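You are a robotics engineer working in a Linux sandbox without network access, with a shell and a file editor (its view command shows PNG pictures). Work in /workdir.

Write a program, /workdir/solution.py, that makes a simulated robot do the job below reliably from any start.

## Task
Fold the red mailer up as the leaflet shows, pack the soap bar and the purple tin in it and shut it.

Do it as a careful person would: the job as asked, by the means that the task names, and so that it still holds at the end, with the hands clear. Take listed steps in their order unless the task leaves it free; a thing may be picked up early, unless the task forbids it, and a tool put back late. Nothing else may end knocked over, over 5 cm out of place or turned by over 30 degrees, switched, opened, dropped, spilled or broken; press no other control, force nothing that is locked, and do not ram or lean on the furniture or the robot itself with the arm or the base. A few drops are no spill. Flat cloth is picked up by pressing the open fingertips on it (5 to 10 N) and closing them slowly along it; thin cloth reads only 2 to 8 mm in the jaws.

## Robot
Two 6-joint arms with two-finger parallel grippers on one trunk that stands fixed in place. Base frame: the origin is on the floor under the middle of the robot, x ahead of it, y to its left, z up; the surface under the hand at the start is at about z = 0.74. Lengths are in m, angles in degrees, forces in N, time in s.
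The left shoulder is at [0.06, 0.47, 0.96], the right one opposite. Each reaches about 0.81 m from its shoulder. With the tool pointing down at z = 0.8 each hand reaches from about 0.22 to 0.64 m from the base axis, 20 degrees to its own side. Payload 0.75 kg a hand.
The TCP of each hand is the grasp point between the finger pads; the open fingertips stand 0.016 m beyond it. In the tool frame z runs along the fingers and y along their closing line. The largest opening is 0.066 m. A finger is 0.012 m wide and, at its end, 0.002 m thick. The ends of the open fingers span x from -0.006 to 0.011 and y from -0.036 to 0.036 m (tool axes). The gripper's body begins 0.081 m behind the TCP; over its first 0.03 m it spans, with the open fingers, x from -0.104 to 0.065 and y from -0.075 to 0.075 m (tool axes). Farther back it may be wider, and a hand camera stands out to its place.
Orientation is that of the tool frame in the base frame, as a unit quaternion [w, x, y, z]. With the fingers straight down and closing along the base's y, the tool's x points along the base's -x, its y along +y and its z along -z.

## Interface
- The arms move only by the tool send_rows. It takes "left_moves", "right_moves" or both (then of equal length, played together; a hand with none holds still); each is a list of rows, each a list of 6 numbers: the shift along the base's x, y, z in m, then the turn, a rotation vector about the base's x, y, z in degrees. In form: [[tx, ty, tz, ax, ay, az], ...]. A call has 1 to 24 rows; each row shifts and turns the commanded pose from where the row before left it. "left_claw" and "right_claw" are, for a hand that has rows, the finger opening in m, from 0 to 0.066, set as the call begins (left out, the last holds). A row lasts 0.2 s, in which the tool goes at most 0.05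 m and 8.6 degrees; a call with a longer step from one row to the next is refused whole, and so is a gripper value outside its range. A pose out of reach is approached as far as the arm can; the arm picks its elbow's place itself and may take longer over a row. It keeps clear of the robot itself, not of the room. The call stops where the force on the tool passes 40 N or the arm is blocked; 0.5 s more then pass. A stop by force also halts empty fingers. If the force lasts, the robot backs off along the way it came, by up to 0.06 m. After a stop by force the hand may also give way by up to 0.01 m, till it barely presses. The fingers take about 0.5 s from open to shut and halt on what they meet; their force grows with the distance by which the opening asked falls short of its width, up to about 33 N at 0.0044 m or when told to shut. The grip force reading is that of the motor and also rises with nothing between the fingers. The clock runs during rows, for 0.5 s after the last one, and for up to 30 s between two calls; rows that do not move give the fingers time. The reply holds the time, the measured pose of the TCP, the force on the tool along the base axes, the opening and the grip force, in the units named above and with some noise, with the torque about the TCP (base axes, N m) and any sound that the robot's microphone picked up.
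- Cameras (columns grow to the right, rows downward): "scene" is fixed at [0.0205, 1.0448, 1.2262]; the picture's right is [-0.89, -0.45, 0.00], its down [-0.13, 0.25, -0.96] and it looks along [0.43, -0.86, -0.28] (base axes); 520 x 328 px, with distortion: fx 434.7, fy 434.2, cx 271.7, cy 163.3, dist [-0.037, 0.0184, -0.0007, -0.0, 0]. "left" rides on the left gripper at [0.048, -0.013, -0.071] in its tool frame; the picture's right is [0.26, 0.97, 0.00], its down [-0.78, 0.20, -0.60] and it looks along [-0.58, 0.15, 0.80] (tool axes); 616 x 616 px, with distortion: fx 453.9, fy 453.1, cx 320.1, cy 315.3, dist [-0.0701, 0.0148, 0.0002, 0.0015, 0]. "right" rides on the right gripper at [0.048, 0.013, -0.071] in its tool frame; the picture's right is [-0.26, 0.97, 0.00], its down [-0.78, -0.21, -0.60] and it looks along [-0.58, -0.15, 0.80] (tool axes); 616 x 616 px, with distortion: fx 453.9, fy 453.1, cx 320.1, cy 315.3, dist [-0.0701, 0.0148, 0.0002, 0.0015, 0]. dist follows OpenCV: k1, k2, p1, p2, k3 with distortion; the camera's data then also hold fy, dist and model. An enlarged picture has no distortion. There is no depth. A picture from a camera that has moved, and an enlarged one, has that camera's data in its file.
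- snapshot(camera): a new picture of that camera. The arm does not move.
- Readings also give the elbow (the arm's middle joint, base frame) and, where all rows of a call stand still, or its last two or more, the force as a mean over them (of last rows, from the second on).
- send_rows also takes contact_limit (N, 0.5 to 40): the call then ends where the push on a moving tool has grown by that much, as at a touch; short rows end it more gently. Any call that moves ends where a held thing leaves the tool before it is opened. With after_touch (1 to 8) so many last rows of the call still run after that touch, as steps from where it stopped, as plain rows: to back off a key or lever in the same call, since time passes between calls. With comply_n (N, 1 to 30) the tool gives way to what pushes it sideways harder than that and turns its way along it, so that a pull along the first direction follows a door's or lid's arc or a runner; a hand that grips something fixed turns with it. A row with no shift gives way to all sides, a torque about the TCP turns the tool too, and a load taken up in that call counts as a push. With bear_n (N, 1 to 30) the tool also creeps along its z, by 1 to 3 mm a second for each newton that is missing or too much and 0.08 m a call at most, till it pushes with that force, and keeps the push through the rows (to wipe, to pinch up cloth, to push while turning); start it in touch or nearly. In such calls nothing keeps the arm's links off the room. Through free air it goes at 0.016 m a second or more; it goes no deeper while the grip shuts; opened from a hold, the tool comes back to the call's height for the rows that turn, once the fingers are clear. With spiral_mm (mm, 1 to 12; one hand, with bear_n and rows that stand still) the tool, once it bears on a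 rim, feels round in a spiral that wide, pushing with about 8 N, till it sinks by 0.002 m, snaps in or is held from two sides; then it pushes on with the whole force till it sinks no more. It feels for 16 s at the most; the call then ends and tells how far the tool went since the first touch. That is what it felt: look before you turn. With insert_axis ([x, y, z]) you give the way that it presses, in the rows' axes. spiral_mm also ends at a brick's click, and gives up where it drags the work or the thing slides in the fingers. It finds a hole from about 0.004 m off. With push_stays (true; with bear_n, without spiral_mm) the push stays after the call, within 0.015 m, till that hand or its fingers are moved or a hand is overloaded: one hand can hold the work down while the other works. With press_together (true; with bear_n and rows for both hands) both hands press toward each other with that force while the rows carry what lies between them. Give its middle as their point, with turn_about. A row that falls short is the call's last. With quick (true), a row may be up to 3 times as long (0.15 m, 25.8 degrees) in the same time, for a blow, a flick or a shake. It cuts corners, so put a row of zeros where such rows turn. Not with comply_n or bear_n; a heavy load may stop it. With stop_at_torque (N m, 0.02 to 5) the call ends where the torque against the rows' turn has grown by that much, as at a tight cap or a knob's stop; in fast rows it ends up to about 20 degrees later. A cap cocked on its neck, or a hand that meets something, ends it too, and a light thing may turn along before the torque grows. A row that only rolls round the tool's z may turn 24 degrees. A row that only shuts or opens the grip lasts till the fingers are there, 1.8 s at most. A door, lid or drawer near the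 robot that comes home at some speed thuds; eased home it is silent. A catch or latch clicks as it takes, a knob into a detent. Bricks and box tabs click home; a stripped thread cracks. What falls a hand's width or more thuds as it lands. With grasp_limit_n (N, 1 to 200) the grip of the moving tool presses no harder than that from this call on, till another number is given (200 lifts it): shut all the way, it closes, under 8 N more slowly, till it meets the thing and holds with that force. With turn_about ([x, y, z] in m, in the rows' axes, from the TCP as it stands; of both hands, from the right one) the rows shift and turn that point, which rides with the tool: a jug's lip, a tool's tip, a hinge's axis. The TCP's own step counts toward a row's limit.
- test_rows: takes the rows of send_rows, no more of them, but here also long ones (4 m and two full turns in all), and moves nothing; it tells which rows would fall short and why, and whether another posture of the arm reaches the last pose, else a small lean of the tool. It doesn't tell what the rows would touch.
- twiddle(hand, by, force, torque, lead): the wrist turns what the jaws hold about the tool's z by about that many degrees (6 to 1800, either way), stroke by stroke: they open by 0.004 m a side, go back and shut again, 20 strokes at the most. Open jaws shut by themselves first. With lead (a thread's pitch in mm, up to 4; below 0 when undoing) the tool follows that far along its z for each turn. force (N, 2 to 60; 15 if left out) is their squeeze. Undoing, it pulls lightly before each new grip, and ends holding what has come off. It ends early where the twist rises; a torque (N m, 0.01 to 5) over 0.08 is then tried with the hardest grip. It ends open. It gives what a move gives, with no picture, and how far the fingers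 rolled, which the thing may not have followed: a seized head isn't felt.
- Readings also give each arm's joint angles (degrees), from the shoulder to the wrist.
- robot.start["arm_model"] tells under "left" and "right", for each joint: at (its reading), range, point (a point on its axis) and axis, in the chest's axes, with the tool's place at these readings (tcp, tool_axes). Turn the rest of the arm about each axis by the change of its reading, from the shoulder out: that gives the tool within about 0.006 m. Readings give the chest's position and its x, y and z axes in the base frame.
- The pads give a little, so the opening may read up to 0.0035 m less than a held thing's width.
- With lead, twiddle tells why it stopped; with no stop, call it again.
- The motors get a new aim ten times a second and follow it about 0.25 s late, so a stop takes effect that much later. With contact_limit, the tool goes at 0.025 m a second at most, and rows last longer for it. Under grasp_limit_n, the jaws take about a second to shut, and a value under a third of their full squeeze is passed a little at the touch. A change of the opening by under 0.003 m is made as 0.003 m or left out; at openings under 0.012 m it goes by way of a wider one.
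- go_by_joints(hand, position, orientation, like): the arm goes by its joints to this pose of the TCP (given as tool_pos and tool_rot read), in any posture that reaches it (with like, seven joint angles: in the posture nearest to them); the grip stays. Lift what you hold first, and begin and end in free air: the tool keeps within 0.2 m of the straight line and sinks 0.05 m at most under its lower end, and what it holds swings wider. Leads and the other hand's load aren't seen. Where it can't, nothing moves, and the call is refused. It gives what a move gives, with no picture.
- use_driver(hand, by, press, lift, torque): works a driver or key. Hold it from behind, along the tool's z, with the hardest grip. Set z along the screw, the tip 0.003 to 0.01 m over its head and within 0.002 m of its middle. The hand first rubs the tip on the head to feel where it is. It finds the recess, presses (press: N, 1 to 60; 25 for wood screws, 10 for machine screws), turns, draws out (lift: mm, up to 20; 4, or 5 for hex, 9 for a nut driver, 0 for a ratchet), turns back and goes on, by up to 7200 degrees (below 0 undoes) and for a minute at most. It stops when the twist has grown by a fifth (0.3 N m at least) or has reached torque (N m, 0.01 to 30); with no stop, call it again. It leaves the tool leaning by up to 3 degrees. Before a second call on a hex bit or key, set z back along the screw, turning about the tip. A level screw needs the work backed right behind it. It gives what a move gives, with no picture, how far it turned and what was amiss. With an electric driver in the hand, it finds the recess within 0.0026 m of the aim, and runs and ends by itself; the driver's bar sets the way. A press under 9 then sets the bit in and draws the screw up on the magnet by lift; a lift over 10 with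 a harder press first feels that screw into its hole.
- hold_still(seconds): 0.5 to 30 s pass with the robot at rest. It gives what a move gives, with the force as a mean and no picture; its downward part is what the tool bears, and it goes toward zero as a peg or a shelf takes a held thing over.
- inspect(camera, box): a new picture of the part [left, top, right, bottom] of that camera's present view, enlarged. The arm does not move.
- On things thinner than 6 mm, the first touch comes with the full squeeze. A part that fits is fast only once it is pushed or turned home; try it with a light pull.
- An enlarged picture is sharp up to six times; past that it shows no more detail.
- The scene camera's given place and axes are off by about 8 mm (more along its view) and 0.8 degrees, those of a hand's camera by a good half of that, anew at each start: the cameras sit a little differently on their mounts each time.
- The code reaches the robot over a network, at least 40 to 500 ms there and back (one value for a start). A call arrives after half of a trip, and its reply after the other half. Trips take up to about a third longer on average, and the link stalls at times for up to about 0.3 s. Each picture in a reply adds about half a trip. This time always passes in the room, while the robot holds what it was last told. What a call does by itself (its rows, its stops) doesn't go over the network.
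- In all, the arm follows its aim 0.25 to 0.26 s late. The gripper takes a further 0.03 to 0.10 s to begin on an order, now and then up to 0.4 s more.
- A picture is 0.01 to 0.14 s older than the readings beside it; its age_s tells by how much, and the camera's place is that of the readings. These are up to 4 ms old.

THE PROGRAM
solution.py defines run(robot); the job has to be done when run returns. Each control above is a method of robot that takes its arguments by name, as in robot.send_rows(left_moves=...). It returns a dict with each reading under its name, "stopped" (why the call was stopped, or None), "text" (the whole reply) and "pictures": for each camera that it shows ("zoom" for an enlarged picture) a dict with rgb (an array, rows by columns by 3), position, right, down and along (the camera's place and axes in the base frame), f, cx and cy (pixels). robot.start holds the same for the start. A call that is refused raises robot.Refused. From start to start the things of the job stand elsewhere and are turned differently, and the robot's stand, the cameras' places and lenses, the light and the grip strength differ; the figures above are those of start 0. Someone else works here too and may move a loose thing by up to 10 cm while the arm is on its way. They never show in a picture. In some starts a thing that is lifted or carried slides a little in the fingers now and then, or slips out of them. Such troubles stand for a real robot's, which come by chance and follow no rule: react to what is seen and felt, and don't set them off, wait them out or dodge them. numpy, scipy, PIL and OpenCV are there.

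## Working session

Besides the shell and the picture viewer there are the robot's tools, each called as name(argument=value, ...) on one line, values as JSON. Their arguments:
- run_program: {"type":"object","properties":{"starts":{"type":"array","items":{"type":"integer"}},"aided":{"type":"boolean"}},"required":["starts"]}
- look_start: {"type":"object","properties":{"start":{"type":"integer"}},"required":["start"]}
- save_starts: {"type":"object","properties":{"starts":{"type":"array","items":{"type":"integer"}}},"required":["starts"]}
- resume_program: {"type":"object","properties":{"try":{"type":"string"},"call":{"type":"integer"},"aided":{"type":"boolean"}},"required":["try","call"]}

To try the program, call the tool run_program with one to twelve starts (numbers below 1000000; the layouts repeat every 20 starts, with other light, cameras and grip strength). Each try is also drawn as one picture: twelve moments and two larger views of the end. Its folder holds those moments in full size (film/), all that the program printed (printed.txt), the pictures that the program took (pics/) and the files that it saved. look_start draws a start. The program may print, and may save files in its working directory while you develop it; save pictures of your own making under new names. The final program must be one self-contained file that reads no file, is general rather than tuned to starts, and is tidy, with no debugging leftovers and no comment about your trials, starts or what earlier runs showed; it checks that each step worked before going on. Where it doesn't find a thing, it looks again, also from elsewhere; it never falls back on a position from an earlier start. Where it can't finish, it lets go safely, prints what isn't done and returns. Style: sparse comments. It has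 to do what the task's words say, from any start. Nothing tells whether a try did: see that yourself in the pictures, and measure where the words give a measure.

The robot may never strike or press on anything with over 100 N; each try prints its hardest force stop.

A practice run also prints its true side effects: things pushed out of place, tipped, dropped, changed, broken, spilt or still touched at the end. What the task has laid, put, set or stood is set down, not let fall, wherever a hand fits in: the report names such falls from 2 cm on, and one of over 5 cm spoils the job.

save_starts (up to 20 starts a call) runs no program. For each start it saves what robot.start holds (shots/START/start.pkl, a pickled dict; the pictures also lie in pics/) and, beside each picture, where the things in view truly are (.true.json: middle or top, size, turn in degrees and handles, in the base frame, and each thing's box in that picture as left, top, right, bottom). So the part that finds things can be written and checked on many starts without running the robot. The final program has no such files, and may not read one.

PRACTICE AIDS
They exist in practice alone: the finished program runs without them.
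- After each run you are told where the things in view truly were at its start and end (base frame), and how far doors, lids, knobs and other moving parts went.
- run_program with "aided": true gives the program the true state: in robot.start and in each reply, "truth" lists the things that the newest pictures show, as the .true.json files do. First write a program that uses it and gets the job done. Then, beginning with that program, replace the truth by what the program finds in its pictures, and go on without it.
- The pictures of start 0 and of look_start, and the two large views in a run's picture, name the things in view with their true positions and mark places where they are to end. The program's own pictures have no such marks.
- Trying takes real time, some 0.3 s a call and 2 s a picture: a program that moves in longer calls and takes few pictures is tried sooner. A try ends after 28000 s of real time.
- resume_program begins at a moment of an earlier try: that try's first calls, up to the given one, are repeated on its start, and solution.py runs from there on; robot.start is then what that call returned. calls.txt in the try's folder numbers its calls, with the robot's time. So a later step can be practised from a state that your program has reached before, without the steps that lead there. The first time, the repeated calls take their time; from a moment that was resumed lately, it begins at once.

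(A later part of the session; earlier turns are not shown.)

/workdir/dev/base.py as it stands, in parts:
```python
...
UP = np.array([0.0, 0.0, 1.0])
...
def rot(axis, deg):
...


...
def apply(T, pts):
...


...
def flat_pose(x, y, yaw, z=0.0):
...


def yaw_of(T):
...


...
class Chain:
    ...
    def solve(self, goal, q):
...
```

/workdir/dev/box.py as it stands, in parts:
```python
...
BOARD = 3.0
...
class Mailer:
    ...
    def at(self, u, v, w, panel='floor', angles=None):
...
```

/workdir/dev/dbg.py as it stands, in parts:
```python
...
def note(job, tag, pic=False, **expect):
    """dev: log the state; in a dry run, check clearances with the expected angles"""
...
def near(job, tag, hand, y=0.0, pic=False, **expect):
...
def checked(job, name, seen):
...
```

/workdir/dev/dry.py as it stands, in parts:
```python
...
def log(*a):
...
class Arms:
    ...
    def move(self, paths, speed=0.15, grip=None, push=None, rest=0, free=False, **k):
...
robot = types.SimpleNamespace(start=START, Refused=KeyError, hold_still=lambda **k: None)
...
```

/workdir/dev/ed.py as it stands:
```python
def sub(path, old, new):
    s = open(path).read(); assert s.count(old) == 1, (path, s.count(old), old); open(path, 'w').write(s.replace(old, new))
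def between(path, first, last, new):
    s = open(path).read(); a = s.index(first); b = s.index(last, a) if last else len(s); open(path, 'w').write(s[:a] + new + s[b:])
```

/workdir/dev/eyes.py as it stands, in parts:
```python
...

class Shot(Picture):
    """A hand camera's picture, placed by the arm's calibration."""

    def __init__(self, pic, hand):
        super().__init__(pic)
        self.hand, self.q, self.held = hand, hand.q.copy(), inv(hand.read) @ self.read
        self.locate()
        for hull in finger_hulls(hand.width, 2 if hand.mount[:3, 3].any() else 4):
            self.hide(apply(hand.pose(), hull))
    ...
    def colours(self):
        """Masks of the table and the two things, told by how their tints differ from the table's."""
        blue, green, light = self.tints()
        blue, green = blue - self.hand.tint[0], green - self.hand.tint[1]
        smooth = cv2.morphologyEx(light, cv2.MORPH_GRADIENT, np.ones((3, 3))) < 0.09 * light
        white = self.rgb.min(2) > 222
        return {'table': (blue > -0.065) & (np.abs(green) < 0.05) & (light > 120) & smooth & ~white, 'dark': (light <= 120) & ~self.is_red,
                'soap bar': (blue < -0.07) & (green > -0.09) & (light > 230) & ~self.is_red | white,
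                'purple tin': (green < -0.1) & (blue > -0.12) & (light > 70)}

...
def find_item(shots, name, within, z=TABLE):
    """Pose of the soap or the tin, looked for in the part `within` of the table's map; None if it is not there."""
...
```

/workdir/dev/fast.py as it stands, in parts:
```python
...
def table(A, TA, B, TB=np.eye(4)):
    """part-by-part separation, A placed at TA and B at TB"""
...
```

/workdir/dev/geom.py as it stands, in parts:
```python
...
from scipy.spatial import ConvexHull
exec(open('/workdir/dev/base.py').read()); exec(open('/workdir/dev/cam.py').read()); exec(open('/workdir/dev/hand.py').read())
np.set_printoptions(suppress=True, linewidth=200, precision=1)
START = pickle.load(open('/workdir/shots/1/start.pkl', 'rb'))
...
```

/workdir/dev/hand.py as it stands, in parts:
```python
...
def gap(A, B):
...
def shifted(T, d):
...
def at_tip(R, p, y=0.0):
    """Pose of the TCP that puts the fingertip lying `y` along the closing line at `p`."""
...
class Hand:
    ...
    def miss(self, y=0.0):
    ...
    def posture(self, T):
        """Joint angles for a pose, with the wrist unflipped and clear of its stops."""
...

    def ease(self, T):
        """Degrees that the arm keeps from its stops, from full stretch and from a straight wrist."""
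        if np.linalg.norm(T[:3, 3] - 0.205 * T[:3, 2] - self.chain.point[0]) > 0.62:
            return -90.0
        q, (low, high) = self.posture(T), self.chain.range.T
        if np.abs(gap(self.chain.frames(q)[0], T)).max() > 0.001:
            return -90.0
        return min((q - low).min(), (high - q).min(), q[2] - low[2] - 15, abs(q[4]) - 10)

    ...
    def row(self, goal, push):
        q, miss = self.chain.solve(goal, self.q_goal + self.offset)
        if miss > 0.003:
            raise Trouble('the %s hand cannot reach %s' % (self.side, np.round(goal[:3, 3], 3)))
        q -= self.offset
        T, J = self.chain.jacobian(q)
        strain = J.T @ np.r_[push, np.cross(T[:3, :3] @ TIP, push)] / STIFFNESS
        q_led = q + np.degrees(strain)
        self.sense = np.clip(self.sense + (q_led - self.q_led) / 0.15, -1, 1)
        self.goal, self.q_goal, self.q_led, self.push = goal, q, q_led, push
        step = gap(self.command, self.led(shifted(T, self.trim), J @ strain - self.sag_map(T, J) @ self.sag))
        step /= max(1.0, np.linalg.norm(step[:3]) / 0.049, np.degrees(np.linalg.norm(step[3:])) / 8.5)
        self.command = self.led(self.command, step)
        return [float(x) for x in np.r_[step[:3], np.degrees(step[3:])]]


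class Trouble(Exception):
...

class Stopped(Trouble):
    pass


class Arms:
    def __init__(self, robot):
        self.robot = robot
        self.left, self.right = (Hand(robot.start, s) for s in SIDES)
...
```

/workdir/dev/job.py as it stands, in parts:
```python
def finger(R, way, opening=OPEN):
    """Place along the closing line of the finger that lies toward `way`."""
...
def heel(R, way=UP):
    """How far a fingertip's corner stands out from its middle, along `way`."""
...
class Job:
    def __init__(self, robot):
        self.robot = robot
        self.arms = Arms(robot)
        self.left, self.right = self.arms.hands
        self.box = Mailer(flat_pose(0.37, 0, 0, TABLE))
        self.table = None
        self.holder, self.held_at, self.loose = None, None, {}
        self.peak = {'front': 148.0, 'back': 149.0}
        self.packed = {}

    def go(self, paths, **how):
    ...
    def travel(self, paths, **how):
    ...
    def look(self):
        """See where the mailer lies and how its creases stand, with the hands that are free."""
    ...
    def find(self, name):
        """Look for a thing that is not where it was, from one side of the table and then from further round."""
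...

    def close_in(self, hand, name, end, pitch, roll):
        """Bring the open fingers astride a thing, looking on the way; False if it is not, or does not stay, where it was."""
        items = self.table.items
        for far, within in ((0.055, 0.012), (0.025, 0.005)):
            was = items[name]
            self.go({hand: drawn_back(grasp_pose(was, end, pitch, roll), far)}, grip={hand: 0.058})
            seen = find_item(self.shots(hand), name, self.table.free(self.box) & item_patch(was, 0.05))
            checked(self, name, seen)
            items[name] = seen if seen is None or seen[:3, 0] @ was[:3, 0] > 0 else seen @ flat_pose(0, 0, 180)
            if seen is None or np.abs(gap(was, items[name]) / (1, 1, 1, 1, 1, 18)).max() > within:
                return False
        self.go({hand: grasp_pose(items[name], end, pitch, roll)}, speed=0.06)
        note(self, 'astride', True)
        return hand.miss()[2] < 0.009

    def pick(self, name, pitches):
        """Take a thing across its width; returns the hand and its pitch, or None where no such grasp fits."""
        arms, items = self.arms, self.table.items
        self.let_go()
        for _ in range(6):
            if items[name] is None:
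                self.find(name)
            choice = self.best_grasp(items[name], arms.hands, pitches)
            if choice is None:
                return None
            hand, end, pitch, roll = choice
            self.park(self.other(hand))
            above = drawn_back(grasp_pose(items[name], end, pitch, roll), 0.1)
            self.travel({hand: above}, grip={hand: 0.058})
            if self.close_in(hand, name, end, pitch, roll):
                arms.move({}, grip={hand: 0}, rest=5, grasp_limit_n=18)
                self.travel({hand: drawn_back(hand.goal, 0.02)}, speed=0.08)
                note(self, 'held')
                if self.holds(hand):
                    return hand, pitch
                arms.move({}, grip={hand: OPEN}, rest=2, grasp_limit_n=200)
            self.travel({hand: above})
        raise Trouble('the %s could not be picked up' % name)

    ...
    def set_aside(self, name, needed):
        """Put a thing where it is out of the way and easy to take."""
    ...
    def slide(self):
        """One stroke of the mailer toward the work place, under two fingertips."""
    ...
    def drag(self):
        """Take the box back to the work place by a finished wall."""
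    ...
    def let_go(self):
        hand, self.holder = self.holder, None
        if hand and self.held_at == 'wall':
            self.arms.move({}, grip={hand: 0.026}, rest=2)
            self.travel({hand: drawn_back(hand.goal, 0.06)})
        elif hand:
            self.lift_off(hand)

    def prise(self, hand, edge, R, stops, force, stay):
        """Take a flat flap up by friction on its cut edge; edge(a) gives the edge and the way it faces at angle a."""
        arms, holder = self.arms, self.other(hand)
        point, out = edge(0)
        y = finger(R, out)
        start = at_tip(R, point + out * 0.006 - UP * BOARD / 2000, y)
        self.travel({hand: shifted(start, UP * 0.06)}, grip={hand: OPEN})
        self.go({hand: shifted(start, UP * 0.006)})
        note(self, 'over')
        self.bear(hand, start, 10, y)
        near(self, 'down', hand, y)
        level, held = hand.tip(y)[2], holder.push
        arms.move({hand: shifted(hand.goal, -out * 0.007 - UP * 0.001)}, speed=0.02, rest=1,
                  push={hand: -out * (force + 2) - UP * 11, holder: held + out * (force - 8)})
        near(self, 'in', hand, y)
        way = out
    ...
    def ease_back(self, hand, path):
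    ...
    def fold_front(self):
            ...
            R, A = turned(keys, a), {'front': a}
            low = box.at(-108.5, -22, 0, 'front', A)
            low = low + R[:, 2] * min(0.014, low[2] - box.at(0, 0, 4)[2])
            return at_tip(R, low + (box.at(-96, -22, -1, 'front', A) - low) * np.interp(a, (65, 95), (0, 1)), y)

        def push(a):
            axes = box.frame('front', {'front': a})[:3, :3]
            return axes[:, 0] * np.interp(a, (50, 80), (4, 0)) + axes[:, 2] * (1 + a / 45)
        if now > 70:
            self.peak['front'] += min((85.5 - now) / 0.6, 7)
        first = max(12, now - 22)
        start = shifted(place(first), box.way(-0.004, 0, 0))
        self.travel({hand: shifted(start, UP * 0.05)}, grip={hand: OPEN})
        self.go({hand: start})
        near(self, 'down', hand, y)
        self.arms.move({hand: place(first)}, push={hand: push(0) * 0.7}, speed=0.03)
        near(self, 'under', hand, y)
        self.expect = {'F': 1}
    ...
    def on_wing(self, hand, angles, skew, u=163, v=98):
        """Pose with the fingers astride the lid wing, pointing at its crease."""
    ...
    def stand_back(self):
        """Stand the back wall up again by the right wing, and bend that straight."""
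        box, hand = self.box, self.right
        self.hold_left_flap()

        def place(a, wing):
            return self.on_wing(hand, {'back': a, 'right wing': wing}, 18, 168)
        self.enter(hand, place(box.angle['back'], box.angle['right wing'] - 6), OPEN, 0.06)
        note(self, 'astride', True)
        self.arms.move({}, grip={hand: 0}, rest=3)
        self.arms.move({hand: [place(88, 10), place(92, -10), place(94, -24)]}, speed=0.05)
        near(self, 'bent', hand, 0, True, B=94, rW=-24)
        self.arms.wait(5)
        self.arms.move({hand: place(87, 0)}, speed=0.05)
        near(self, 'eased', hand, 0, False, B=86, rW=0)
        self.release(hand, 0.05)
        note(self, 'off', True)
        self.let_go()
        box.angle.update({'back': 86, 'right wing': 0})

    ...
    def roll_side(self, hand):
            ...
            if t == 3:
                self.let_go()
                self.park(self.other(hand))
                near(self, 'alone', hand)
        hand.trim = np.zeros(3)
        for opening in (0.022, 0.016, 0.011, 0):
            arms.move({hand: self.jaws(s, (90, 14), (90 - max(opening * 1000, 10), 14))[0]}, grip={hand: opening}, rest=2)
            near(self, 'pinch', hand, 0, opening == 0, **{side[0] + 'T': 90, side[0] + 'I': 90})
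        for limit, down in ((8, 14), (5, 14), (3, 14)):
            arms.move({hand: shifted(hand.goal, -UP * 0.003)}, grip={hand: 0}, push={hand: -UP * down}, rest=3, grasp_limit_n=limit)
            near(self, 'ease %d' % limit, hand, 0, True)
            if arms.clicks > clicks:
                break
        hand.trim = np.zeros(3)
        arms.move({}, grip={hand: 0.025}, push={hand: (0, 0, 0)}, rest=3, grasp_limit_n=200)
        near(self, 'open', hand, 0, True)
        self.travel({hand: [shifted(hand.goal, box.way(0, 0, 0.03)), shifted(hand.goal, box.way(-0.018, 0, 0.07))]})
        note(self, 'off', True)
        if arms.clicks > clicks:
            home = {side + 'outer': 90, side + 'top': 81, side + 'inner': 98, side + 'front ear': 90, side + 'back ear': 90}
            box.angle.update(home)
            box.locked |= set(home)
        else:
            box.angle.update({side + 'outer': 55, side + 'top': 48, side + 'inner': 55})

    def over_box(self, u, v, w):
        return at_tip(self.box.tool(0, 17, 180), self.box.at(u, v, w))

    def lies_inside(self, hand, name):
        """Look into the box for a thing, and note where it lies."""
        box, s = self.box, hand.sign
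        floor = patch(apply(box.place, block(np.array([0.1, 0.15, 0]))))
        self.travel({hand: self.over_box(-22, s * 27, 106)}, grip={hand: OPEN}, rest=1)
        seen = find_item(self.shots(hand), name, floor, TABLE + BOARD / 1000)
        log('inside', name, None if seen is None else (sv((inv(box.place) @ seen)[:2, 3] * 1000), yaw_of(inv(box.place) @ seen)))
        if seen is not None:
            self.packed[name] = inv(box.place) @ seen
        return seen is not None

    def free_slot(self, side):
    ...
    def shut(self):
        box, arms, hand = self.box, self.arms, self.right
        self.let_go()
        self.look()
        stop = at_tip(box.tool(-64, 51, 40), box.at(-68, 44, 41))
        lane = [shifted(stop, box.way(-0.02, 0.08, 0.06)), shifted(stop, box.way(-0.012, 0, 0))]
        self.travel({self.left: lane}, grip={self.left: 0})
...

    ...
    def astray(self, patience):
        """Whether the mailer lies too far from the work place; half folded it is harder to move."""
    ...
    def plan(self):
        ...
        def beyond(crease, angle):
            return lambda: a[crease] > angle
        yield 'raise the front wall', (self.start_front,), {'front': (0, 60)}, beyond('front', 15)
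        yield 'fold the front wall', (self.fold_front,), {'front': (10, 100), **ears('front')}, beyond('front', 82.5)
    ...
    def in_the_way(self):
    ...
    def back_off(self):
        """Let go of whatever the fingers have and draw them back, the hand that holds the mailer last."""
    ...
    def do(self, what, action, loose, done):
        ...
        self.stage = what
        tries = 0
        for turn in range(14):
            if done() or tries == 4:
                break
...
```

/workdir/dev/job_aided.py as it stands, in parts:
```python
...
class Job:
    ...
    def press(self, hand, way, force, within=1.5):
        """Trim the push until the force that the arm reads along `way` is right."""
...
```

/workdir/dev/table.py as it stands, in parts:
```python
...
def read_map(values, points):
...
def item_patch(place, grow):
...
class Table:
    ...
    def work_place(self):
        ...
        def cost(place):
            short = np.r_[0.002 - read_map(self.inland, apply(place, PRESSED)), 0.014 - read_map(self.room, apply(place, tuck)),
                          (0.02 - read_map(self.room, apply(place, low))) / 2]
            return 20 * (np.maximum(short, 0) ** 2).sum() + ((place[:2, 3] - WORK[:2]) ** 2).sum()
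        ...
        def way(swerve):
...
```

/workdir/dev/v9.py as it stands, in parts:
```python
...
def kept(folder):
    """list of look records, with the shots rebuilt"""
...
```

```bash
cd /workdir; for d in runs/054_* runs/053_*; do echo "$d: $(grep -E 'heard' $d/log.txt | sed -E "s/^([0-9]+): ([a-z]+ ?[0-9.]*) .*\['(heard[^]]*)'\].*/\1 \2 \3/" | cut -c1-60 | tr '\n' ';')"; done; sed -n 1,30p dev/dry.py
```

```text
runs/054_start15: 552 ease 8 heard: click, click;631 pinch heard: click, click;
runs/054_start17: 525 ease 8 heard: click, click;606 ease 8 heard: click, click;
runs/054_start18: 
runs/054_start3: 524 ease 8 heard: click, click;607 pinch heard: click, click;
runs/054_start4: 423 ease 3 heard: click, click;
runs/054_start7: 
runs/054_start8: 568 ease 8 heard: click, click;647 pinch heard: click, click;
runs/054_start9: 
runs/053_start0: 448 ease 8 heard: click, click;
runs/053_start2: 
# dry run: python3 dev/dry.py files... ; checks reach and clearances between notes
import sys, os, types
exec(open('/workdir/dev/geom.py').read())
os.chdir('/tmp')
for f in ['dev/box.py', 'dev/shape.py', 'dev/eyes.py', 'dev/table.py', 'dev/dbg.py'] + [a for a in sys.argv[1:] if a.endswith('.py')]: exec(open('/workdir/' + f).read())
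ONLY = [a for a in sys.argv[1:] if not a.endswith('.py') and not a.isdigit()]; FROM = max([int(a) for a in sys.argv[1:] if a.isdigit()] + [0]); STAGE = 0
DRY = True; Job.press = lambda *a, **k: None; Hand.catch_up = lambda *a, **k: None; IMG = []; POSES = []
LONG = {v: k for k, v in SHORT.items()}
def log(*a):
    if a[0] == "TROUBLE": print(*a)
    if a[0] == 'STEP' and STAGE >= FROM and STAGE <= UPTO: print('--', STAGE, *a[1:])
UPTO = int(os.environ.get('UPTO', 99))
def state(*a, **k): pass
def zoom(*a, **k): pass
def show(*a, **k): pass
def stages(job, todo):
    global STAGE
    for STAGE, f in enumerate(todo):
        if STAGE <= UPTO: f()
class Arms:
    _c = 0
    @property
    def clicks(self):
        Arms._c += 1; return Arms._c
    def __init__(self, robot):
        self.robot = robot
        self.left, self.right = (Hand(robot.start, s) for s in SIDES); self.hands = (self.left, self.right); self.trace = []; self.was = {}; self.reply = {}
    def move(self, paths, speed=0.15, grip=None, push=None, rest=0, free=False, **k):
        paths = {h: [h.goal] + (p if isinstance(p, list) else [p]) for h, p in paths.items()}
        for h, w in (grip or {}).items(): h.opening = h.width = w
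```

```bash
cd /workdir; cat > /tmp/e2.py <<'EOF'
exec(open('/workdir/dev/ed.py').read())
J='/workdir/dev/job.py'
sub(J, "    def prise(self", '''    def press(self, hand, force):
        """Push harder until the arm reads this force from below."""
        for _ in range(3):
            if hand.force[2] < force - 2:
                self.arms.move({}, push={hand: hand.push - UP * min((force - hand.force[2]) / 2, 4)}, rest=2)

    def prise(self''')
sub(J, "        if now > 70:\n            self.peak['front']", "        self.press(self.left, 23)\n        if now > 70:\n            self.peak['front']")
between(J, "        for limit, down in ((8, 14)", "    def over_box", '''        box.angle.update({side + 'outer': 55, side + 'top': 48, side + 'inner': 55})
        for limit in (8, 5, 3):
            arms.move({hand: shifted(hand.goal, -UP * 0.003)}, grip={hand: 0}, push={hand: -UP * 14}, rest=3, grasp_limit_n=limit)
            near(self, 'ease %d' % limit, hand, 0, True)
            if arms.clicks > clicks:
                home = {side + 'outer': 90, side + 'top': 81, side + 'inner': 98, side + 'front ear': 90, side + 'back ear': 90}
                box.angle.update(home)
                box.locked |= set(home)
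                break
        self.ease_back(hand, shifted(hand.goal, UP * (hand.miss()[2] + 0.001)))
        arms.move({}, grip={hand: 0.025}, rest=3, grasp_limit_n=200)
        near(self, 'open', hand, 0, True)
        self.travel({hand: [shifted(hand.goal, box.way(0, 0, 0.03)), shifted(hand.goal, box.way(-0.018, 0, 0.07))]})
        note(self, 'off', True)

''')
sub(J, "        self.arms.move({}, grip={hand: 0}, rest=3)\n        self.holder, self.held_at = hand, 'wall'\n", "        self.arms.move({}, grip={hand: 0}, rest=3)\n        self.arms.move({}, push={hand: -UP * 5})\n        self.holder, self.held_at = hand, 'wall'\n")
sub(J, "            self.arms.move({}, grip={hand: 0.026}, rest=2)\n", "            self.arms.move({}, grip={hand: 0.026}, push={hand: (0, 0, 0)}, rest=2)\n")
sub(J, "            return lambda: a[crease] > angle\n", "            return lambda: a[crease] > angle * (1 - 0.025 * max(self.tries - 1, 0))\n")
sub(J, "        self.packed = {}\n", "        self.packed, self.tries = {}, 0\n")
between(J, "        tries = 0\n        for turn in range(14)", "            self.look()\n        if not done", '''        self.tries, patience = 0, 1.0
        for _ in range(20):
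            if done() or self.tries == 6:
                break
            try:
                self.loose, blocked = {}, self.in_the_way()
                if blocked:
                    self.set_aside(*blocked)
                elif self.astray(max(patience - 0.5, min(patience, 1))):
                    patience += 0.25
                    self.drag() if self.box.locked else self.slide()
                else:
                    log('STEP', what, self.tries or '')
                    self.loose, self.tries = loose, self.tries + 1
                    action[0](*action[1:])
            except (Trouble, self.robot.Refused) as trouble:
                log('TROUBLE', trouble)
                if isinstance(trouble, OutOfReach) and self.loose:
                    patience = 0.3
                self.back_off()
''')
sub('/workdir/dev/hand.py', "raise Trouble('the %s hand cannot reach", "raise OutOfReach('the %s hand cannot reach")
sub('/workdir/dev/hand.py', "class Stopped(Trouble):\n    pass\n", "class Stopped(Trouble):\n    pass\n\n\nclass OutOfReach(Trouble):\n    pass\n")
E='/workdir/dev/eyes.py'
sub(E, "'purple tin': (green < -0.1) & (blue > -0.12) & (light > 70)}", "'purple tin': filled((green < -0.1) & (blue > -0.12) & (light > 70))}")
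sub(E, "class Shot(Picture):", '''def filled(mask):
    """The mask with the hulls of its larger blobs filled in, which a gleam would leave hollow."""
    whole = mask.astype(np.uint8)
    for outline in cv2.findContours(cv2.morphologyEx(whole, cv2.MORPH_OPEN, np.ones((3, 3))), cv2.RETR_EXTERNAL, cv2.CHAIN_APPROX_SIMPLE)[0]:
        if cv2.contourArea(outline) > 150:
            cv2.fillConvexPoly(whole, cv2.convexHull(outline), 1)
    return whole > 0


class Shot(Picture):''')
sub('/workdir/dev/table.py', "(0.02 - read_map(self.room, apply(place, low))) / 2", "(0.012 - read_map(self.room, apply(place, low))) / 2")
EOF
python3 /tmp/e2.py; cat dev/v9.py; sed -n 30,80p dev/dry.py; grep -n "item " runs/054_start3/log.txt runs/054_start15/log.txt | cut -c1-170 | tail -30
```

```text
exec(open('/workdir/dev/v0.py').read())
def tape(folder):
    f = open('/workdir/runs/%s/tape.pkl' % folder, 'rb'); out = [('start', pickle.load(f))]
    while True:
        try: out.append(pickle.load(f))
        except EOFError: return out
def kept(folder):
    """list of look records, with the shots rebuilt"""
    tp = tape(folder); f = open('/workdir/runs/%s/shots.pkl' % folder, 'rb'); out = []
    class H: pass
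    while True:
        try: r = pickle.load(f)
        except EOFError: return out
        for i, s in enumerate(r['shots']):
            def make(s=s, pic=tp[s['call']][1]['pictures'][s['side']]):
                shot = Shot.__new__(Shot); Picture.__init__(shot, pic); shot.T = s['T'].copy()
                shot.open = np.unpackbits(s['open'])[:shot.open.size].reshape(shot.open.shape).astype(np.float32); shot.vote *= shot.open
                shot.hand = H(); shot.hand.tint = s['tint']; shot.hand.side = s['side']; return shot
            r['shots'][i] = make
        out.append(r)
        for h, w in (grip or {}).items(): h.opening = h.width = w
        marks = {h: np.cumsum([0] + [max(np.linalg.norm(gap(a, b)[:3]) / .015, np.degrees(np.linalg.norm(gap(a, b)[3:])) / 6, 1e-6) for a, b in zip(p, p[1:])]) for h, p in paths.items()}
        n = int(np.ceil(max([m[-1] for m in marks.values()] + [1])))
        for t in np.arange(1, n + 1) / n:
            for h, p in paths.items():
                s = np.interp(t * marks[h][-1], marks[h], np.arange(len(p))); i = min(int(s), len(p) - 2)
                h.goal = blend(p[i], p[i + 1], s - i)
                q, h.short = h.chain.solve(h.goal, h.q_goal + h.offset); h.dq = np.abs(q - h.offset - h.q_goal).max(); h.q = h.q_goal = q - h.offset
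            POSES.extend((STAGE, JOB.stage if hasattr(JOB, 'stage') else '', h.side, inv(JOB.box.place) @ h.goal, h.q + h.offset) for h in paths if t == 1 or not free)
            self.trace.append({h.side: (h.goal, h.opening, h.q + h.offset, getattr(h, 'short', 0), getattr(h, 'dq', 0), h in paths) for h in self.hands})
        return True
    def settle(self, *a, **k): pass
    def wait(self, *a, **k): pass
    def take(self, *a): pass
    def check(self, tag, expect, pic):
        box = JOB.box; now = {SHORT[k]: v for k, v in box.angle.items()}; now.update({k: v for k, v in self.was.items() if k in expect}); end = dict(now, **expect)
        tr, self.trace = self.trace, []; self.was.update(expect)
        for k, v in expect.items(): box.angle[LONG[k]] = v
        if not tr or STAGE < FROM or (ONLY and not any(str(tag).startswith(o) for o in ONLY)): return
        worst = {}; FING = {}
        def low(k, c):
            if k not in worst or c[0] < worst[k][0]: worst[k] = c
        for i, st in enumerate(tr):
            t = (i + 1) / len(tr); a = {k: now[k] + (end[k] - now[k]) * t for k in now}; bp = box_parts(box.place, a); P = {}
            for s, (T, w, q, miss, dq, moved) in st.items():
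                P[s] = hand_parts(T, w, s, q)[0]; c = s[0]
                fing = {k: v for k, v in P[s].items() if k[:2] in ('f+', 'f-')}
                low(c + ' body', clear({k: v for k, v in P[s].items() if k not in fing}, bp, far=.03) + ('%.1f' % t,))
                for y in bp:
                    if y == 'floor' or (y[1:] == 'O' and a[y] == 0) or y[1:] in ('t1', 't2'): continue
                    d = clear(fing, {y: bp[y]}, far=.006)
                    if d[1]: FING[c] = dict(FING.get(c, {}), **{y: min(d[0], FING.get(c, {}).get(y, 1))})
                z, k = min((v[:, 2].min() - .74, k) for k, v in P[s].items() if k[:2] not in ('f+', 'f-')); low(c + ' table', (min(z, .03), k, '', '%.1f' % t))
                low(c + ' plat', clear(P[s], {'p': boxpts((-.2, .165), (-.38, .38), (.6, .85))}, far=.03) + ('%.1f' % t,))
                if miss > .001: low(c + ' MISS', (-miss, '', '', '%.1f' % t))
                if abs(q[4]) < 15: low(c + ' q5', (abs(q[4]) / 1000, '', '', '%.1f' % t))
                if dq > 15: low(c + ' dq', (-dq / 1000, '', '', '%.1f' % t))
                m = np.minimum(q - CH[s].range[:, 0], CH[s].range[:, 1] - q); m[2] -= 15
                if m.min() < 6: low(c + ' lim', (m.min() / 1000, 'q%d' % (m.argmin() + 1), '', '%.1f' % t))
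            low('hands', clear(P['left'], P['right'], far=.03) + ('%.1f' % t,))
        print('%-10s' % str(tag), *['%s[%s]' % (c, ' '.join('%s%+.0f' % (y, d * 1000) for y, d in v.items())) for c, v in FING.items()], '; '.join('%s %.0f %s-%s@%s' % (k, c[0] * 1000, c[1], c[2], c[3]) for k, c in worst.items() if c[0] < .0299), '| q', *[np.round(st[s][2]).astype(int).tolist() for s in SIDES if st[s][5]])
        if pic: IMG.extend(scene(box.place, end, {s: st[s][:2] for s in SIDES}, str(tag), size=(400, 300), span=.55, views=VIEWS))
VIEWS = ((-.7, -.5, .45), (0, -1, .02), (-1, 0, .02), (0, 0, 1))
robot = types.SimpleNamespace(start=START, Refused=KeyError, hold_still=lambda **k: None)
run(robot)
if IMG: save(IMG, len(VIEWS))
pickle.dump(POSES, open('/tmp/poses.pkl', 'wb'))
runs/054_start15/log.txt:7:45: item soap bar was (0.543 0.239 0.740) 173 seen (0.543 0.239 0.740) 173 true (0.543 0.239 0.740) 173
runs/054_start15/log.txt:9:48: item soap bar was (0.543 0.239 0.740) 173 seen (0.544 0.239 0.740) 173 true (0.543 0.239 0.740) 173
runs/054_start15/log.txt:23:72: item purple tin was (0.570 -0.251 0.740) 10 seen (0.571 -0.250 0.740) 11 true (0.570 -0.252 0.740) 10
runs/054_start15/log.txt:25:74: item purple tin was (0.571 -0.250 0.740) 11 seen (0.570 -0.250 0.740) 10 true (0.570 -0.252 0.740) 10
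runs/054_start15/log.txt:361:640: item soap bar was (0.568 0.266 0.740) 0 seen (0.565 0.267 0.740) 1 true (0.565 0.268 0.740) 0
runs/054_start15/log.txt:363:645: item soap bar was (0.565 0.267 0.740) 1 seen (0.565 0.267 0.740) 1 true (0.565 0.268 0.740) 0
runs/054_start15/log.txt:379:669: item purple tin was (0.608 -0.298 0.740) 30 seen none true (0.607 -0.301 0.740) 30
runs/054_start15/log.txt:382:685: item purple tin was (0.605 -0.298 0.740) 30 seen none true (0.607 -0.301 0.740) 30
runs/054_start15/log.txt:385:701: item purple tin was (0.606 -0.298 0.740) 30 seen none true (0.607 -0.301 0.740) 30
runs/054_start15/log.txt:388:717: item purple tin was (0.605 -0.298 0.740) 31 seen none true (0.607 -0.301 0.740) 30
runs/054_start15/log.txt:391:732: item purple tin was (0.605 -0.298 0.740) 30 seen none true (0.607 -0.301 0.740) 30
runs/054_start15/log.txt:394:748: item purple tin was (0.605 -0.298 0.740) 30 seen none true (0.607 -0.301 0.740) 30
runs/054_start15/log.txt:402:774: item purple tin was (0.605 -0.298 0.740) 30 seen none true (0.607 -0.301 0.740) 30
runs/054_start15/log.txt:405:790: item purple tin was (0.606 -0.298 0.740) 31 seen none true (0.607 -0.301 0.740) 30
runs/054_start15/log.txt:408:806: item purple tin was (0.605 -0.298 0.740) 30 seen none true (0.607 -0.301 0.740) 30
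runs/054_start15/log.txt:411:821: item purple tin was (0.606 -0.298 0.740) 30 seen none true (0.607 -0.301 0.740) 30
runs/054_start15/log.txt:414:835: item purple tin was (0.605 -0.298 0.740) 30 seen none true (0.607 -0.301 0.740) 30
runs/054_start15/log.txt:417:851: item purple tin was (0.605 -0.298 0.740) 30 seen none true (0.607 -0.301 0.740) 30
runs/054_start15/log.txt:425:877: item purple tin was (0.605 -0.298 0.740) 28 seen none true (0.607 -0.301 0.740) 30
runs/054_start15/log.txt:428:890: item purple tin was (0.606 -0.298 0.740) 30 seen none true (0.607 -0.301 0.740) 30
runs/054_start15/log.txt:431:904: item purple tin was (0.605 -0.298 0.740) 31 seen none true (0.607 -0.301 0.740) 30
runs/054_start15/log.txt:434:917: item purple tin was (0.605 -0.298 0.740) 30 seen none true (0.607 -0.301 0.740) 30
runs/054_start15/log.txt:437:932: item purple tin was (0.607 -0.298 0.740) 30 seen none true (0.607 -0.301 0.740) 30
runs/054_start15/log.txt:440:946: item purple tin was (0.605 -0.298 0.740) 30 seen none true (0.607 -0.301 0.740) 30
runs/054_start15/log.txt:448:973: item purple tin was (0.605 -0.298 0.740) 30 seen none true (0.607 -0.301 0.740) 30
runs/054_start15/log.txt:451:986: item purple tin was (0.605 -0.298 0.740) 30 seen none true (0.607 -0.301 0.740) 30
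runs/054_start15/log.txt:454:1002: item purple tin was (0.605 -0.299 0.740) 30 seen none true (0.607 -0.301 0.740) 30
runs/054_start15/log.txt:457:1018: item purple tin was (0.606 -0.298 0.740) 30 seen none true (0.607 -0.301 0.740) 30
runs/054_start15/log.txt:460:1031: item purple tin was (0.606 -0.298 0.740) 29 seen none true (0.607 -0.301 0.740) 30
runs/054_start15/log.txt:463:1047: item purple tin was (0.605 -0.298 0.740) 31 seen none true (0.607 -0.301 0.740) 30
```

```bash
cd /workdir; cat > /tmp/e3.py <<'EOF'
exec(open('/workdir/dev/ed.py').read())
J='/workdir/dev/job.py'
sub(J, "def close_in(self, hand, name, end, pitch, roll):", "def close_in(self, hand, name, end, pitch, roll, sure):")
sub(J, "            checked(self, name, seen)\n", "            checked(self, name, seen)\n            if seen is None and sure:\n                continue\n")
sub(J, """        self.let_go()
        for _ in range(6):
            if items[name] is None:
                self.find(name)
""", """        self.let_go()
        last = None
        for _ in range(6):
            if items[name] is None:
                self.find(name)
            sure, last = last is not None and np.linalg.norm(gap(last, items[name])[:3]) < 0.006, items[name]
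""")
sub(J, "if self.close_in(hand, name, end, pitch, roll):", "if self.close_in(hand, name, end, pitch, roll, sure):")
EOF
python3 /tmp/e3.py; cat > /tmp/t1.py <<'EOF'
exec(open('/workdir/dev/v9.py').read())
import glob
for f in sorted(glob.glob('/workdir/runs/054_*')):
    f = f.split('/')[-1]
    items = {}
    for l in open('/workdir/runs/%s/log.txt' % f):
        m = re.match(r'(\d+): item (soap bar|purple tin) was \((\S+) (\S+) \S+ (\S+) seen (.*) true (.*)', l)
        if m: items[int(m.group(1))] = m.groups()[1:]
    n = 0
    for r in kept(f):
        if r['n'] in items and n < 14:
            name, x, y, yaw, seen, true = items[r['n']]
            if name != 'purple tin': continue
            n += 1
            was = flat_pose(float(x), float(y), float(yaw), .74)
            P = find_item([s() for s in r['shots']], name, item_patch(was, .05))
            print(f, r['n'], 'old', seen[:24], 'new', None if P is None else (P[:2, 3].round(3), round(yaw_of(P) % 180)), 'true', true)
            if n > 4: break
EOF
python3 /tmp/t1.py 2>&1 | tail -40
```

```text
054_start15 72 old (0.571 -0.250 0.740) 11 new (array([ 0.6, -0.2]), 10) true (0.570 -0.252 0.740) 10
054_start15 74 old (0.570 -0.250 0.740) 10 new (array([ 0.6, -0.2]), 10) true (0.570 -0.252 0.740) 10
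054_start15 669 old none new (array([ 0.6, -0.3]), 31) true (0.607 -0.301 0.740) 30
054_start15 685 old none new (array([ 0.6, -0.3]), 30) true (0.607 -0.301 0.740) 30
054_start15 701 old none new (array([ 0.6, -0.3]), 32) true (0.607 -0.301 0.740) 30
054_start17 105 old none new None true (0.569 -0.384 0.740) 46
054_start17 115 old (0.570 -0.384 0.740) 45 new (array([ 0.6, -0.4]), 47) true (0.569 -0.384 0.740) 46
054_start17 117 old (0.570 -0.384 0.740) 47 new (array([ 0.6, -0.4]), 47) true (0.569 -0.384 0.740) 46
054_start17 639 old (0.576 -0.323 0.740) 31 new (array([ 0.6, -0.3]), 30) true (0.575 -0.323 0.740) 29
054_start17 642 old (0.576 -0.323 0.740) 30 new (array([ 0.6, -0.3]), 30) true (0.575 -0.323 0.740) 29
054_start18 42 old (0.534 -0.179 0.740) 7 new (array([ 0.5, -0.2]), 7) true (0.537 -0.180 0.740) 7
054_start18 47 old (0.534 -0.180 0.740) 8 new (array([ 0.5, -0.2]), 7) true (0.537 -0.180 0.740) 7
054_start3 76 old (0.532 -0.192 0.740) 165 new (array([ 0.5, -0.2]), 165) true (0.532 -0.193 0.740) 164
054_start3 79 old (0.533 -0.191 0.740) 164 new (array([ 0.5, -0.2]), 164) true (0.532 -0.193 0.740) 164
054_start3 654 old none new (array([ 0.6, -0.3]), 31) true (0.607 -0.299 0.740) 31
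054_start3 670 old none new (array([ 0.6, -0.3]), 31) true (0.607 -0.299 0.740) 31
054_start3 686 old none new (array([ 0.6, -0.3]), 30) true (0.607 -0.299 0.740) 31
054_start7 42 old (0.495 -0.121 0.740) 129 new (array([ 0.5, -0.1]), 128) true (0.497 -0.125 0.740) 129
054_start7 47 old (0.496 -0.120 0.740) 129 new (array([ 0.5, -0.1]), 129) true (0.497 -0.125 0.740) 129
054_start8 68 old (0.580 -0.245 0.740) 141 new (array([ 0.6, -0.2]), 142) true (0.578 -0.246 0.740) 141
054_start8 70 old (0.580 -0.244 0.740) 141 new (array([ 0.6, -0.2]), 141) true (0.578 -0.246 0.740) 141
054_start8 689 old (0.606 -0.299 0.740) 30 new (array([ 0.6, -0.3]), 30) true (0.604 -0.300 0.740) 30
054_start8 692 old (0.603 -0.301 0.740) 30 new (array([ 0.6, -0.3]), 30) true (0.604 -0.300 0.740) 30
```

```bash
cd /workdir; python3 dev/dry.py dev/job.py dev/x1.py 99 2>&1 | tail -5; python3 dev/reach.py
```

```text
                                 365,0,-7     385,0,-7     345,0,-7    370,35,-7   370,-25,-7      365,0,1    365,0,-15    383,29,-4
raise the front wall       l   568  10 q2   585   6 q2   551  13 q2   555  13 q2   585   5 q2   534  15 q2   600   3 q2   557  12 q2
raise the front wall       r   567  15 q2   574  13 q2   559  16 q2   600   5 q2   546  19 q2   553  18 q2   580  11 q2   594   7 q2
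fold the front wall        l   568  11 q2   585   7 q2   551  12 q6   555   8 q6   585   7 q2   534  15 q6   600   4 q2   557  11 q6
raise the right wing       l   547  11 q2   564   7 q2   531  14 q2   532  14 q2   566   6 q2   519  16 q2   575   4 q2   535  13 q2
raise the right wing       r   584  12 q2   600   6 q2   569  16 q2   609   0 q2   574  14 q2   610   1 q2   558  18 q2   625  -9 q2
raise the back wall        r   527  11 q6   546   7 q6   508  14 q6   545   6 q6   523  12 q6   573   2 q2   480   9 q4   572   1 q6
raise the left flap        r   480  14 q6   490  17 q6   470  10 q6   512  13 q6   461  16 q6   478  26 q6   484   2 q6   513  19 q6
lock the left wall         r   480  14 q6   491  17 q6   470  11 q6   513  13 q6   462  16 q6   478  26 q6   484   3 q6   513  20 q6
fold the tuck flap         l   575  28 q2   590  24 q2   560  32 q2   559  33 q2   593  23 q2   552  34 q2   598  21 q2   564  31 q2
shut the lid               l   317  20 q4   329  26 q4   305  14 q4   293  24 q4   340  20 q4   316  -9 q4   326  39 q2   303  19 q4
shut the lid               r   572  25 q2   584  22 q2   560  28 q2   600  18 q2   558  29 q2   581  22 q2   563  28 q2   607  14 q2
```

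```bash
cd /workdir; cat > /tmp/e4.py <<'EOF'
exec(open('/workdir/dev/ed.py').read())
J='/workdir/dev/job.py'
sub(J, """        y = finger(R, out)
        start = at_tip(R, point + out * 0.006 - UP * BOARD / 2000, y)
""", """        y = finger(R, out)
        R = min((rot(R[:, 1], lean) @ R for lean in (0, -5, 5, -10, 10)), key=lambda R: max(hand.stretch(at_tip(R, point, y)), 0.574))
        start = at_tip(R, point + out * 0.006 + UP * (heel(R) - 0.0018), y)
""")
H='/workdir/dev/hand.py'
sub(H, "    def ease(self, T):", '''    def stretch(self, T):
        return np.linalg.norm(T[:3, 3] - 0.205 * T[:3, 2] - self.chain.point[0])

    def ease(self, T):''')
sub(H, "if np.linalg.norm(T[:3, 3] - 0.205 * T[:3, 2] - self.chain.point[0]) > 0.62:", "if self.stretch(T) > 0.62:")
EOF
python3 /tmp/e4.py; cat > /tmp/t2.py <<'EOF'
import types
exec(open('/workdir/dev/geom.py').read())
for f in ['dev/box.py', 'dev/shape.py', 'dev/eyes.py', 'dev/table.py', 'dev/job.py']: exec(open('/workdir/' + f).read())
job = Job(types.SimpleNamespace(start=START)); hand = job.right; box = job.box
W = [(.365, 0, -7), (.345, 0, -7), (.37, .035, -7), (.37, -.025, -7), (.365, 0, 1), (.365, 0, -15), (.383, .029, -4), (.378, .029, -4.5), (.385,.04,-2)]
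for skew in (0, 7, 14, 21, 28):
  print('skew', skew)
  for w in W:
    box.place = flat_pose(*w, .74)
    place = lambda a: job.on_wing(hand, {'back': a, 'right wing': np.interp(a, (15, 60, 97), (38, 24, 18))}, skew, 170)
    R = job.on_wing(hand, {'back': 0, 'right wing': 35}, skew)[:3, :3]; y = finger(R, -UP); start = at_tip(R, box.at(170, -130, 6), y)
    path = [start, at_tip(R, box.at(170, -101, 6), y)] + [place(a) for a in range(8, 98, 5)]
    q = hand.posture(start); Q = []
    for T in path:
        q, miss = hand.chain.solve(T, q); Q.append(q if miss < .001 else q * np.nan)
    Q = np.array(Q); lo, hi = hand.chain.range.T; m = np.minimum(Q - lo, hi - Q)
    print('  ', w, 'first', Q[0].round(), 'last', Q[-1].round(), 'margin', np.nanmin(m, 0).round(), 'q5min %.0f' % np.nanmin(np.abs(Q[:, 4])), 'MISS' if np.isnan(Q).any() else '')
EOF
python3 /tmp/t2.py
```

```text
skew 0
   (0.365, 0, -7) first [ 21.  48.  89.  81.  47. 145.] last [ 36.  41. 128. 151.  82.   2.] margin [139.  20.  50.  24.  44.  26.] q5min 35 
   (0.345, 0, -7) first [ 22.  46.  95.  85.  46. 141.] last [ 38.  41. 131. 154.  84.   1.] margin [137.  23.  47.  21.  42.  31.] q5min 35 
   (0.37, 0.035, -7) first [ 24.  50.  84.  81.  45. 150.] last [ 40.  43. 123. 155.  78.   3.] margin [135.  17.  55.  20.  48.  21.] q5min 32 
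   (0.37, -0.025, -7) first [ 18.  47.  90.  80.  49. 144.] last [ 31.  41. 130. 147.  84.   2.] margin [144.  21.  48.  28.  42.  28.] q5min 37 
   (0.365, 0, 1) first [ 21.  55.  74.  71.  54. 154.] last [ 31.  43. 121. 138.  79.   8.] margin [144.  14.  57.  37.  47.  18.] q5min 40 
   (0.365, 0, -15) first [ 21.  42. 102.  95.  42. 135.] last [ 43.  41. 133. 167.  85.  -1.] margin [132.  26.  45.   8.  41.  37.] q5min 32 
   (0.383, 0.029, -4) first [ 23.  54.  75.  74.  49. 155.] last [ 36.  43. 119. 148.  76.   6.] margin [139.  13.  59.  27.  50.  15.] q5min 35 
   (0.378, 0.029, -4.5) first [ 23.  53.  77.  76.  48. 154.] last [ 37.  43. 120. 149.  77.   6.] margin [138.  15.  58.  26.  49.  17.] q5min 34 
   (0.385, 0.04, -2) first [ 24.  57.  68.  71.  51. 160.] last [ 36.  44. 115. 145.  74.   8.] margin [139.  10.  61.  30.  52.  11.] q5min 35 
skew 7
   (0.365, 0, -7) first [ 19.  51.  82.  73.  55. 153.] last [ 36.  36. 130. 151.  72.   4.] margin [139.  17.  48.  24.  54.  19.] q5min 38 
   (0.345, 0, -7) first [ 20.  49.  88.  76.  54. 149.] last [ 39.  35. 133. 154.  74.   2.] margin [136.  19.  45.  21.  52.  22.] q5min 38 
   (0.37, 0.035, -7) first [ 23.  54.  76.  72.  53. 157.] last [ 41.  37. 124. 155.  67.   5.] margin [134.  14.  54.  20.  59.  13.] q5min 35 
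   (0.37, -0.025, -7) first [ 16.  51.  83.  72.  57. 151.] last [ 32.  35. 132. 146.  73.   4.] margin [143.  17.  46.  29.  53.  20.] q5min 40 
   (0.365, 0, 1) first [ 20.  59.  65.  64.  64. 161.] last [ 31.  38. 123. 136.  70.  10.] margin [144.   9.  55.  39.  56.  11.] q5min 43 
   (0.365, 0, -15) first [ 19.  45.  96.  84.  48. 144.] last [ 43.  35. 135. 167.  74.  -1.] margin [132.  23.  43.   8.  52.  27.] q5min 34 
   (0.383, 0.029, -4) first [ 22.  59.  66.  67.  58. 163.] last [ 36.  39. 121. 146.  66.   8.] margin [139.   9.  57.  29.  60.   8.] q5min 38 
   (0.378, 0.029, -4.5) first [ 22.  57.  69.  68.  57. 161.] last [ 37.  38. 122. 148.  67.   8.] margin [138.  10.  56.  27.  59.  10.] q5min 37 
   (0.385, 0.04, -2) first [ 23.  62.  58.  65.  61. 167.] last [ 36.  40. 117. 144.  65.  11.] margin [139.   5.  49.  31.  61.   4.] q5min 39 
skew 14
   (0.365, 0, -7) first [ 18.  55.  73.  67.  64. 159.] last [ 37.  31. 131. 150.  61.   7.] margin [138.  12.  47.  25.  62.  12.] q5min 40 
   (0.345, 0, -7) first [ 19.  53.  80.  69.  62. 155.] last [ 39.  30. 134. 153.  62.   5.] margin [136.  15.  44.  22.  64.  16.] q5min 39 
   (0.37, 0.035, -7) first [ 22.  58.  67.  66.  63. 164.] last [ 41.  33. 125. 154.  57.   7.] margin [134.   9.  53.  21.  63.   7.] q5min 37 
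   (0.37, -0.025, -7) first [ 16.  55.  74.  65.  65. 157.] last [ 32.  30. 133. 145.  63.   7.] margin [143.  13.  45.  30.  61.  14.] q5min 42 
   (0.365, 0, 1) first [ 20.  65.  52.  60.  74. 167.] last [ 32.  33. 124. 134.  60.  14.] margin [143.   2.  45.  41.  52.   4.] q5min 45 
   (0.365, 0, -15) first [ 18.  48.  89.  75.  56. 151.] last [ 44.  29. 135. 167.  62.   1.] margin [131.  20.  43.   8.  64.  20.] q5min 35 
   (0.383, 0.029, -4) first [ 21.  64.  54.  62.  68. 169.] last [ 37.  34. 121. 144.  56.  12.] margin [138.   2.  45.  31.  58.   1.] q5min 40 
   (0.378, 0.029, -4.5) first [ 21.  63.  58.  63.  67. 167.] last [ 38.  34. 123. 146.  56.  10.] margin [137.   4.  49.  29.  59.   3.] q5min 39 
   (0.385, 0.04, -2) first [ 22.  69.  44.  60.  72. 174.] last [ 37.  35. 118. 141.  55.  14.] margin [138.   1.  42.  34.  54.   1.] q5min 40 MISS
skew 21
   (0.365, 0, -7) first [ 18.  61.  63.  62.  73. 165.] last [ 38.  26. 130. 147.  49.  10.] margin [137.   7.  48.  28.  53.   6.] q5min 39 
   (0.345, 0, -7) first [ 19.  57.  71.  64.  71. 161.] last [ 40.  25. 133. 151.  51.   8.] margin [135.  10.  45.  24.  55.  10.] q5min 39 
   (0.37, 0.035, -7) first [ 21.  64.  55.  62.  72. 170.] last [ 42.  29. 124. 151.  45.  10.] margin [133.   2.  46.  24.  54.   0.] q5min 36 
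   (0.37, -0.025, -7) first [ 15.  60.  64.  61.  75. 163.] last [ 33.  25. 132. 143.  51.  11.] margin [142.   7.  46.  32.  51.   8.] q5min 42 
   (0.365, 0, 1) first [nan nan nan nan nan nan] last [ 33.  29. 124. 130.  50.  19.] margin [142.   2.  43.  45.  51.   6.] q5min 44 MISS
   (0.365, 0, -15) first [ 17.  52.  82.  69.  64. 157.] last [ 44.  24. 135. 166.  50.   2.] margin [131.  15.  43.   9.  62.  14.] q5min 35 
   (0.383, 0.029, -4) first [nan nan nan nan nan nan] last [ 38.  30. 121. 141.  45.  16.] margin [137.   2.  43.  34.  55.   3.] q5min 38 MISS
   (0.378, 0.029, -4.5) first [ 21.  70.  44.  60.  78. 174.] last [ 39.  29. 122. 143.  46.  15.] margin [136.   0.  42.  32.  48.   1.] q5min 38 MISS
   (0.385, 0.04, -2) first [nan nan nan nan nan nan] last [nan nan nan nan nan nan] margin [nan nan nan nan nan nan] q5min nan MISS
skew 28
   (0.365, 0, -7) first [ 18.  67.  50.  59.  83. 170.] last [ 39.  22. 129. 143.  38.  16.] margin [136.   3.  48.  32.  43.   5.] q5min 33 MISS
   (0.345, 0, -7) first [ 18.  63.  60.  60.  80. 166.] last [ 41.  21. 132. 148.  39.  13.] margin [134.   4.  46.  27.  46.   5.] q5min 34 
   (0.37, 0.035, -7) first [nan nan nan nan nan nan] last [ 43.  25. 123. 147.  34.  16.] margin [132.   2.  43.  28.  51.   1.] q5min 30 MISS
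   (0.37, -0.025, -7) first [ 15.  67.  51.  58.  85. 169.] last [ 34.  21. 131. 139.  40.  17.] margin [141.   0.  43.  36.  41.   2.] q5min 36 
   (0.365, 0, 1) first [nan nan nan nan nan nan] last [nan nan nan nan nan nan] margin [nan nan nan nan nan nan] q5min nan MISS
   (0.365, 0, -15) first [ 16.  57.  73.  65.  73. 162.] last [ 45.  20. 133. 165.  37.   4.] margin [130.  10.  45.  10.  53.   9.] q5min 29 
   (0.383, 0.029, -4) first [nan nan nan nan nan nan] last [nan nan nan nan nan nan] margin [nan nan nan nan nan nan] q5min nan MISS
   (0.378, 0.029, -4.5) first [nan nan nan nan nan nan] last [nan nan nan nan nan nan] margin [nan nan nan nan nan nan] q5min nan MISS
   (0.385, 0.04, -2) first [nan nan nan nan nan nan] last [nan nan nan nan nan nan] margin [nan nan nan nan nan nan] q5min nan MISS/tmp/t2.py:17: RuntimeWarning: All-NaN slice encountered
  print('  ', w, 'first', Q[0].round(), 'last', Q[-1].round(), 'margin', np.nanmin(m, 0).round(), 'q5min %.0f' % np.nanmin(np.abs(Q[:, 4])), 'MISS' if np.isnan(Q).any() else '')
```

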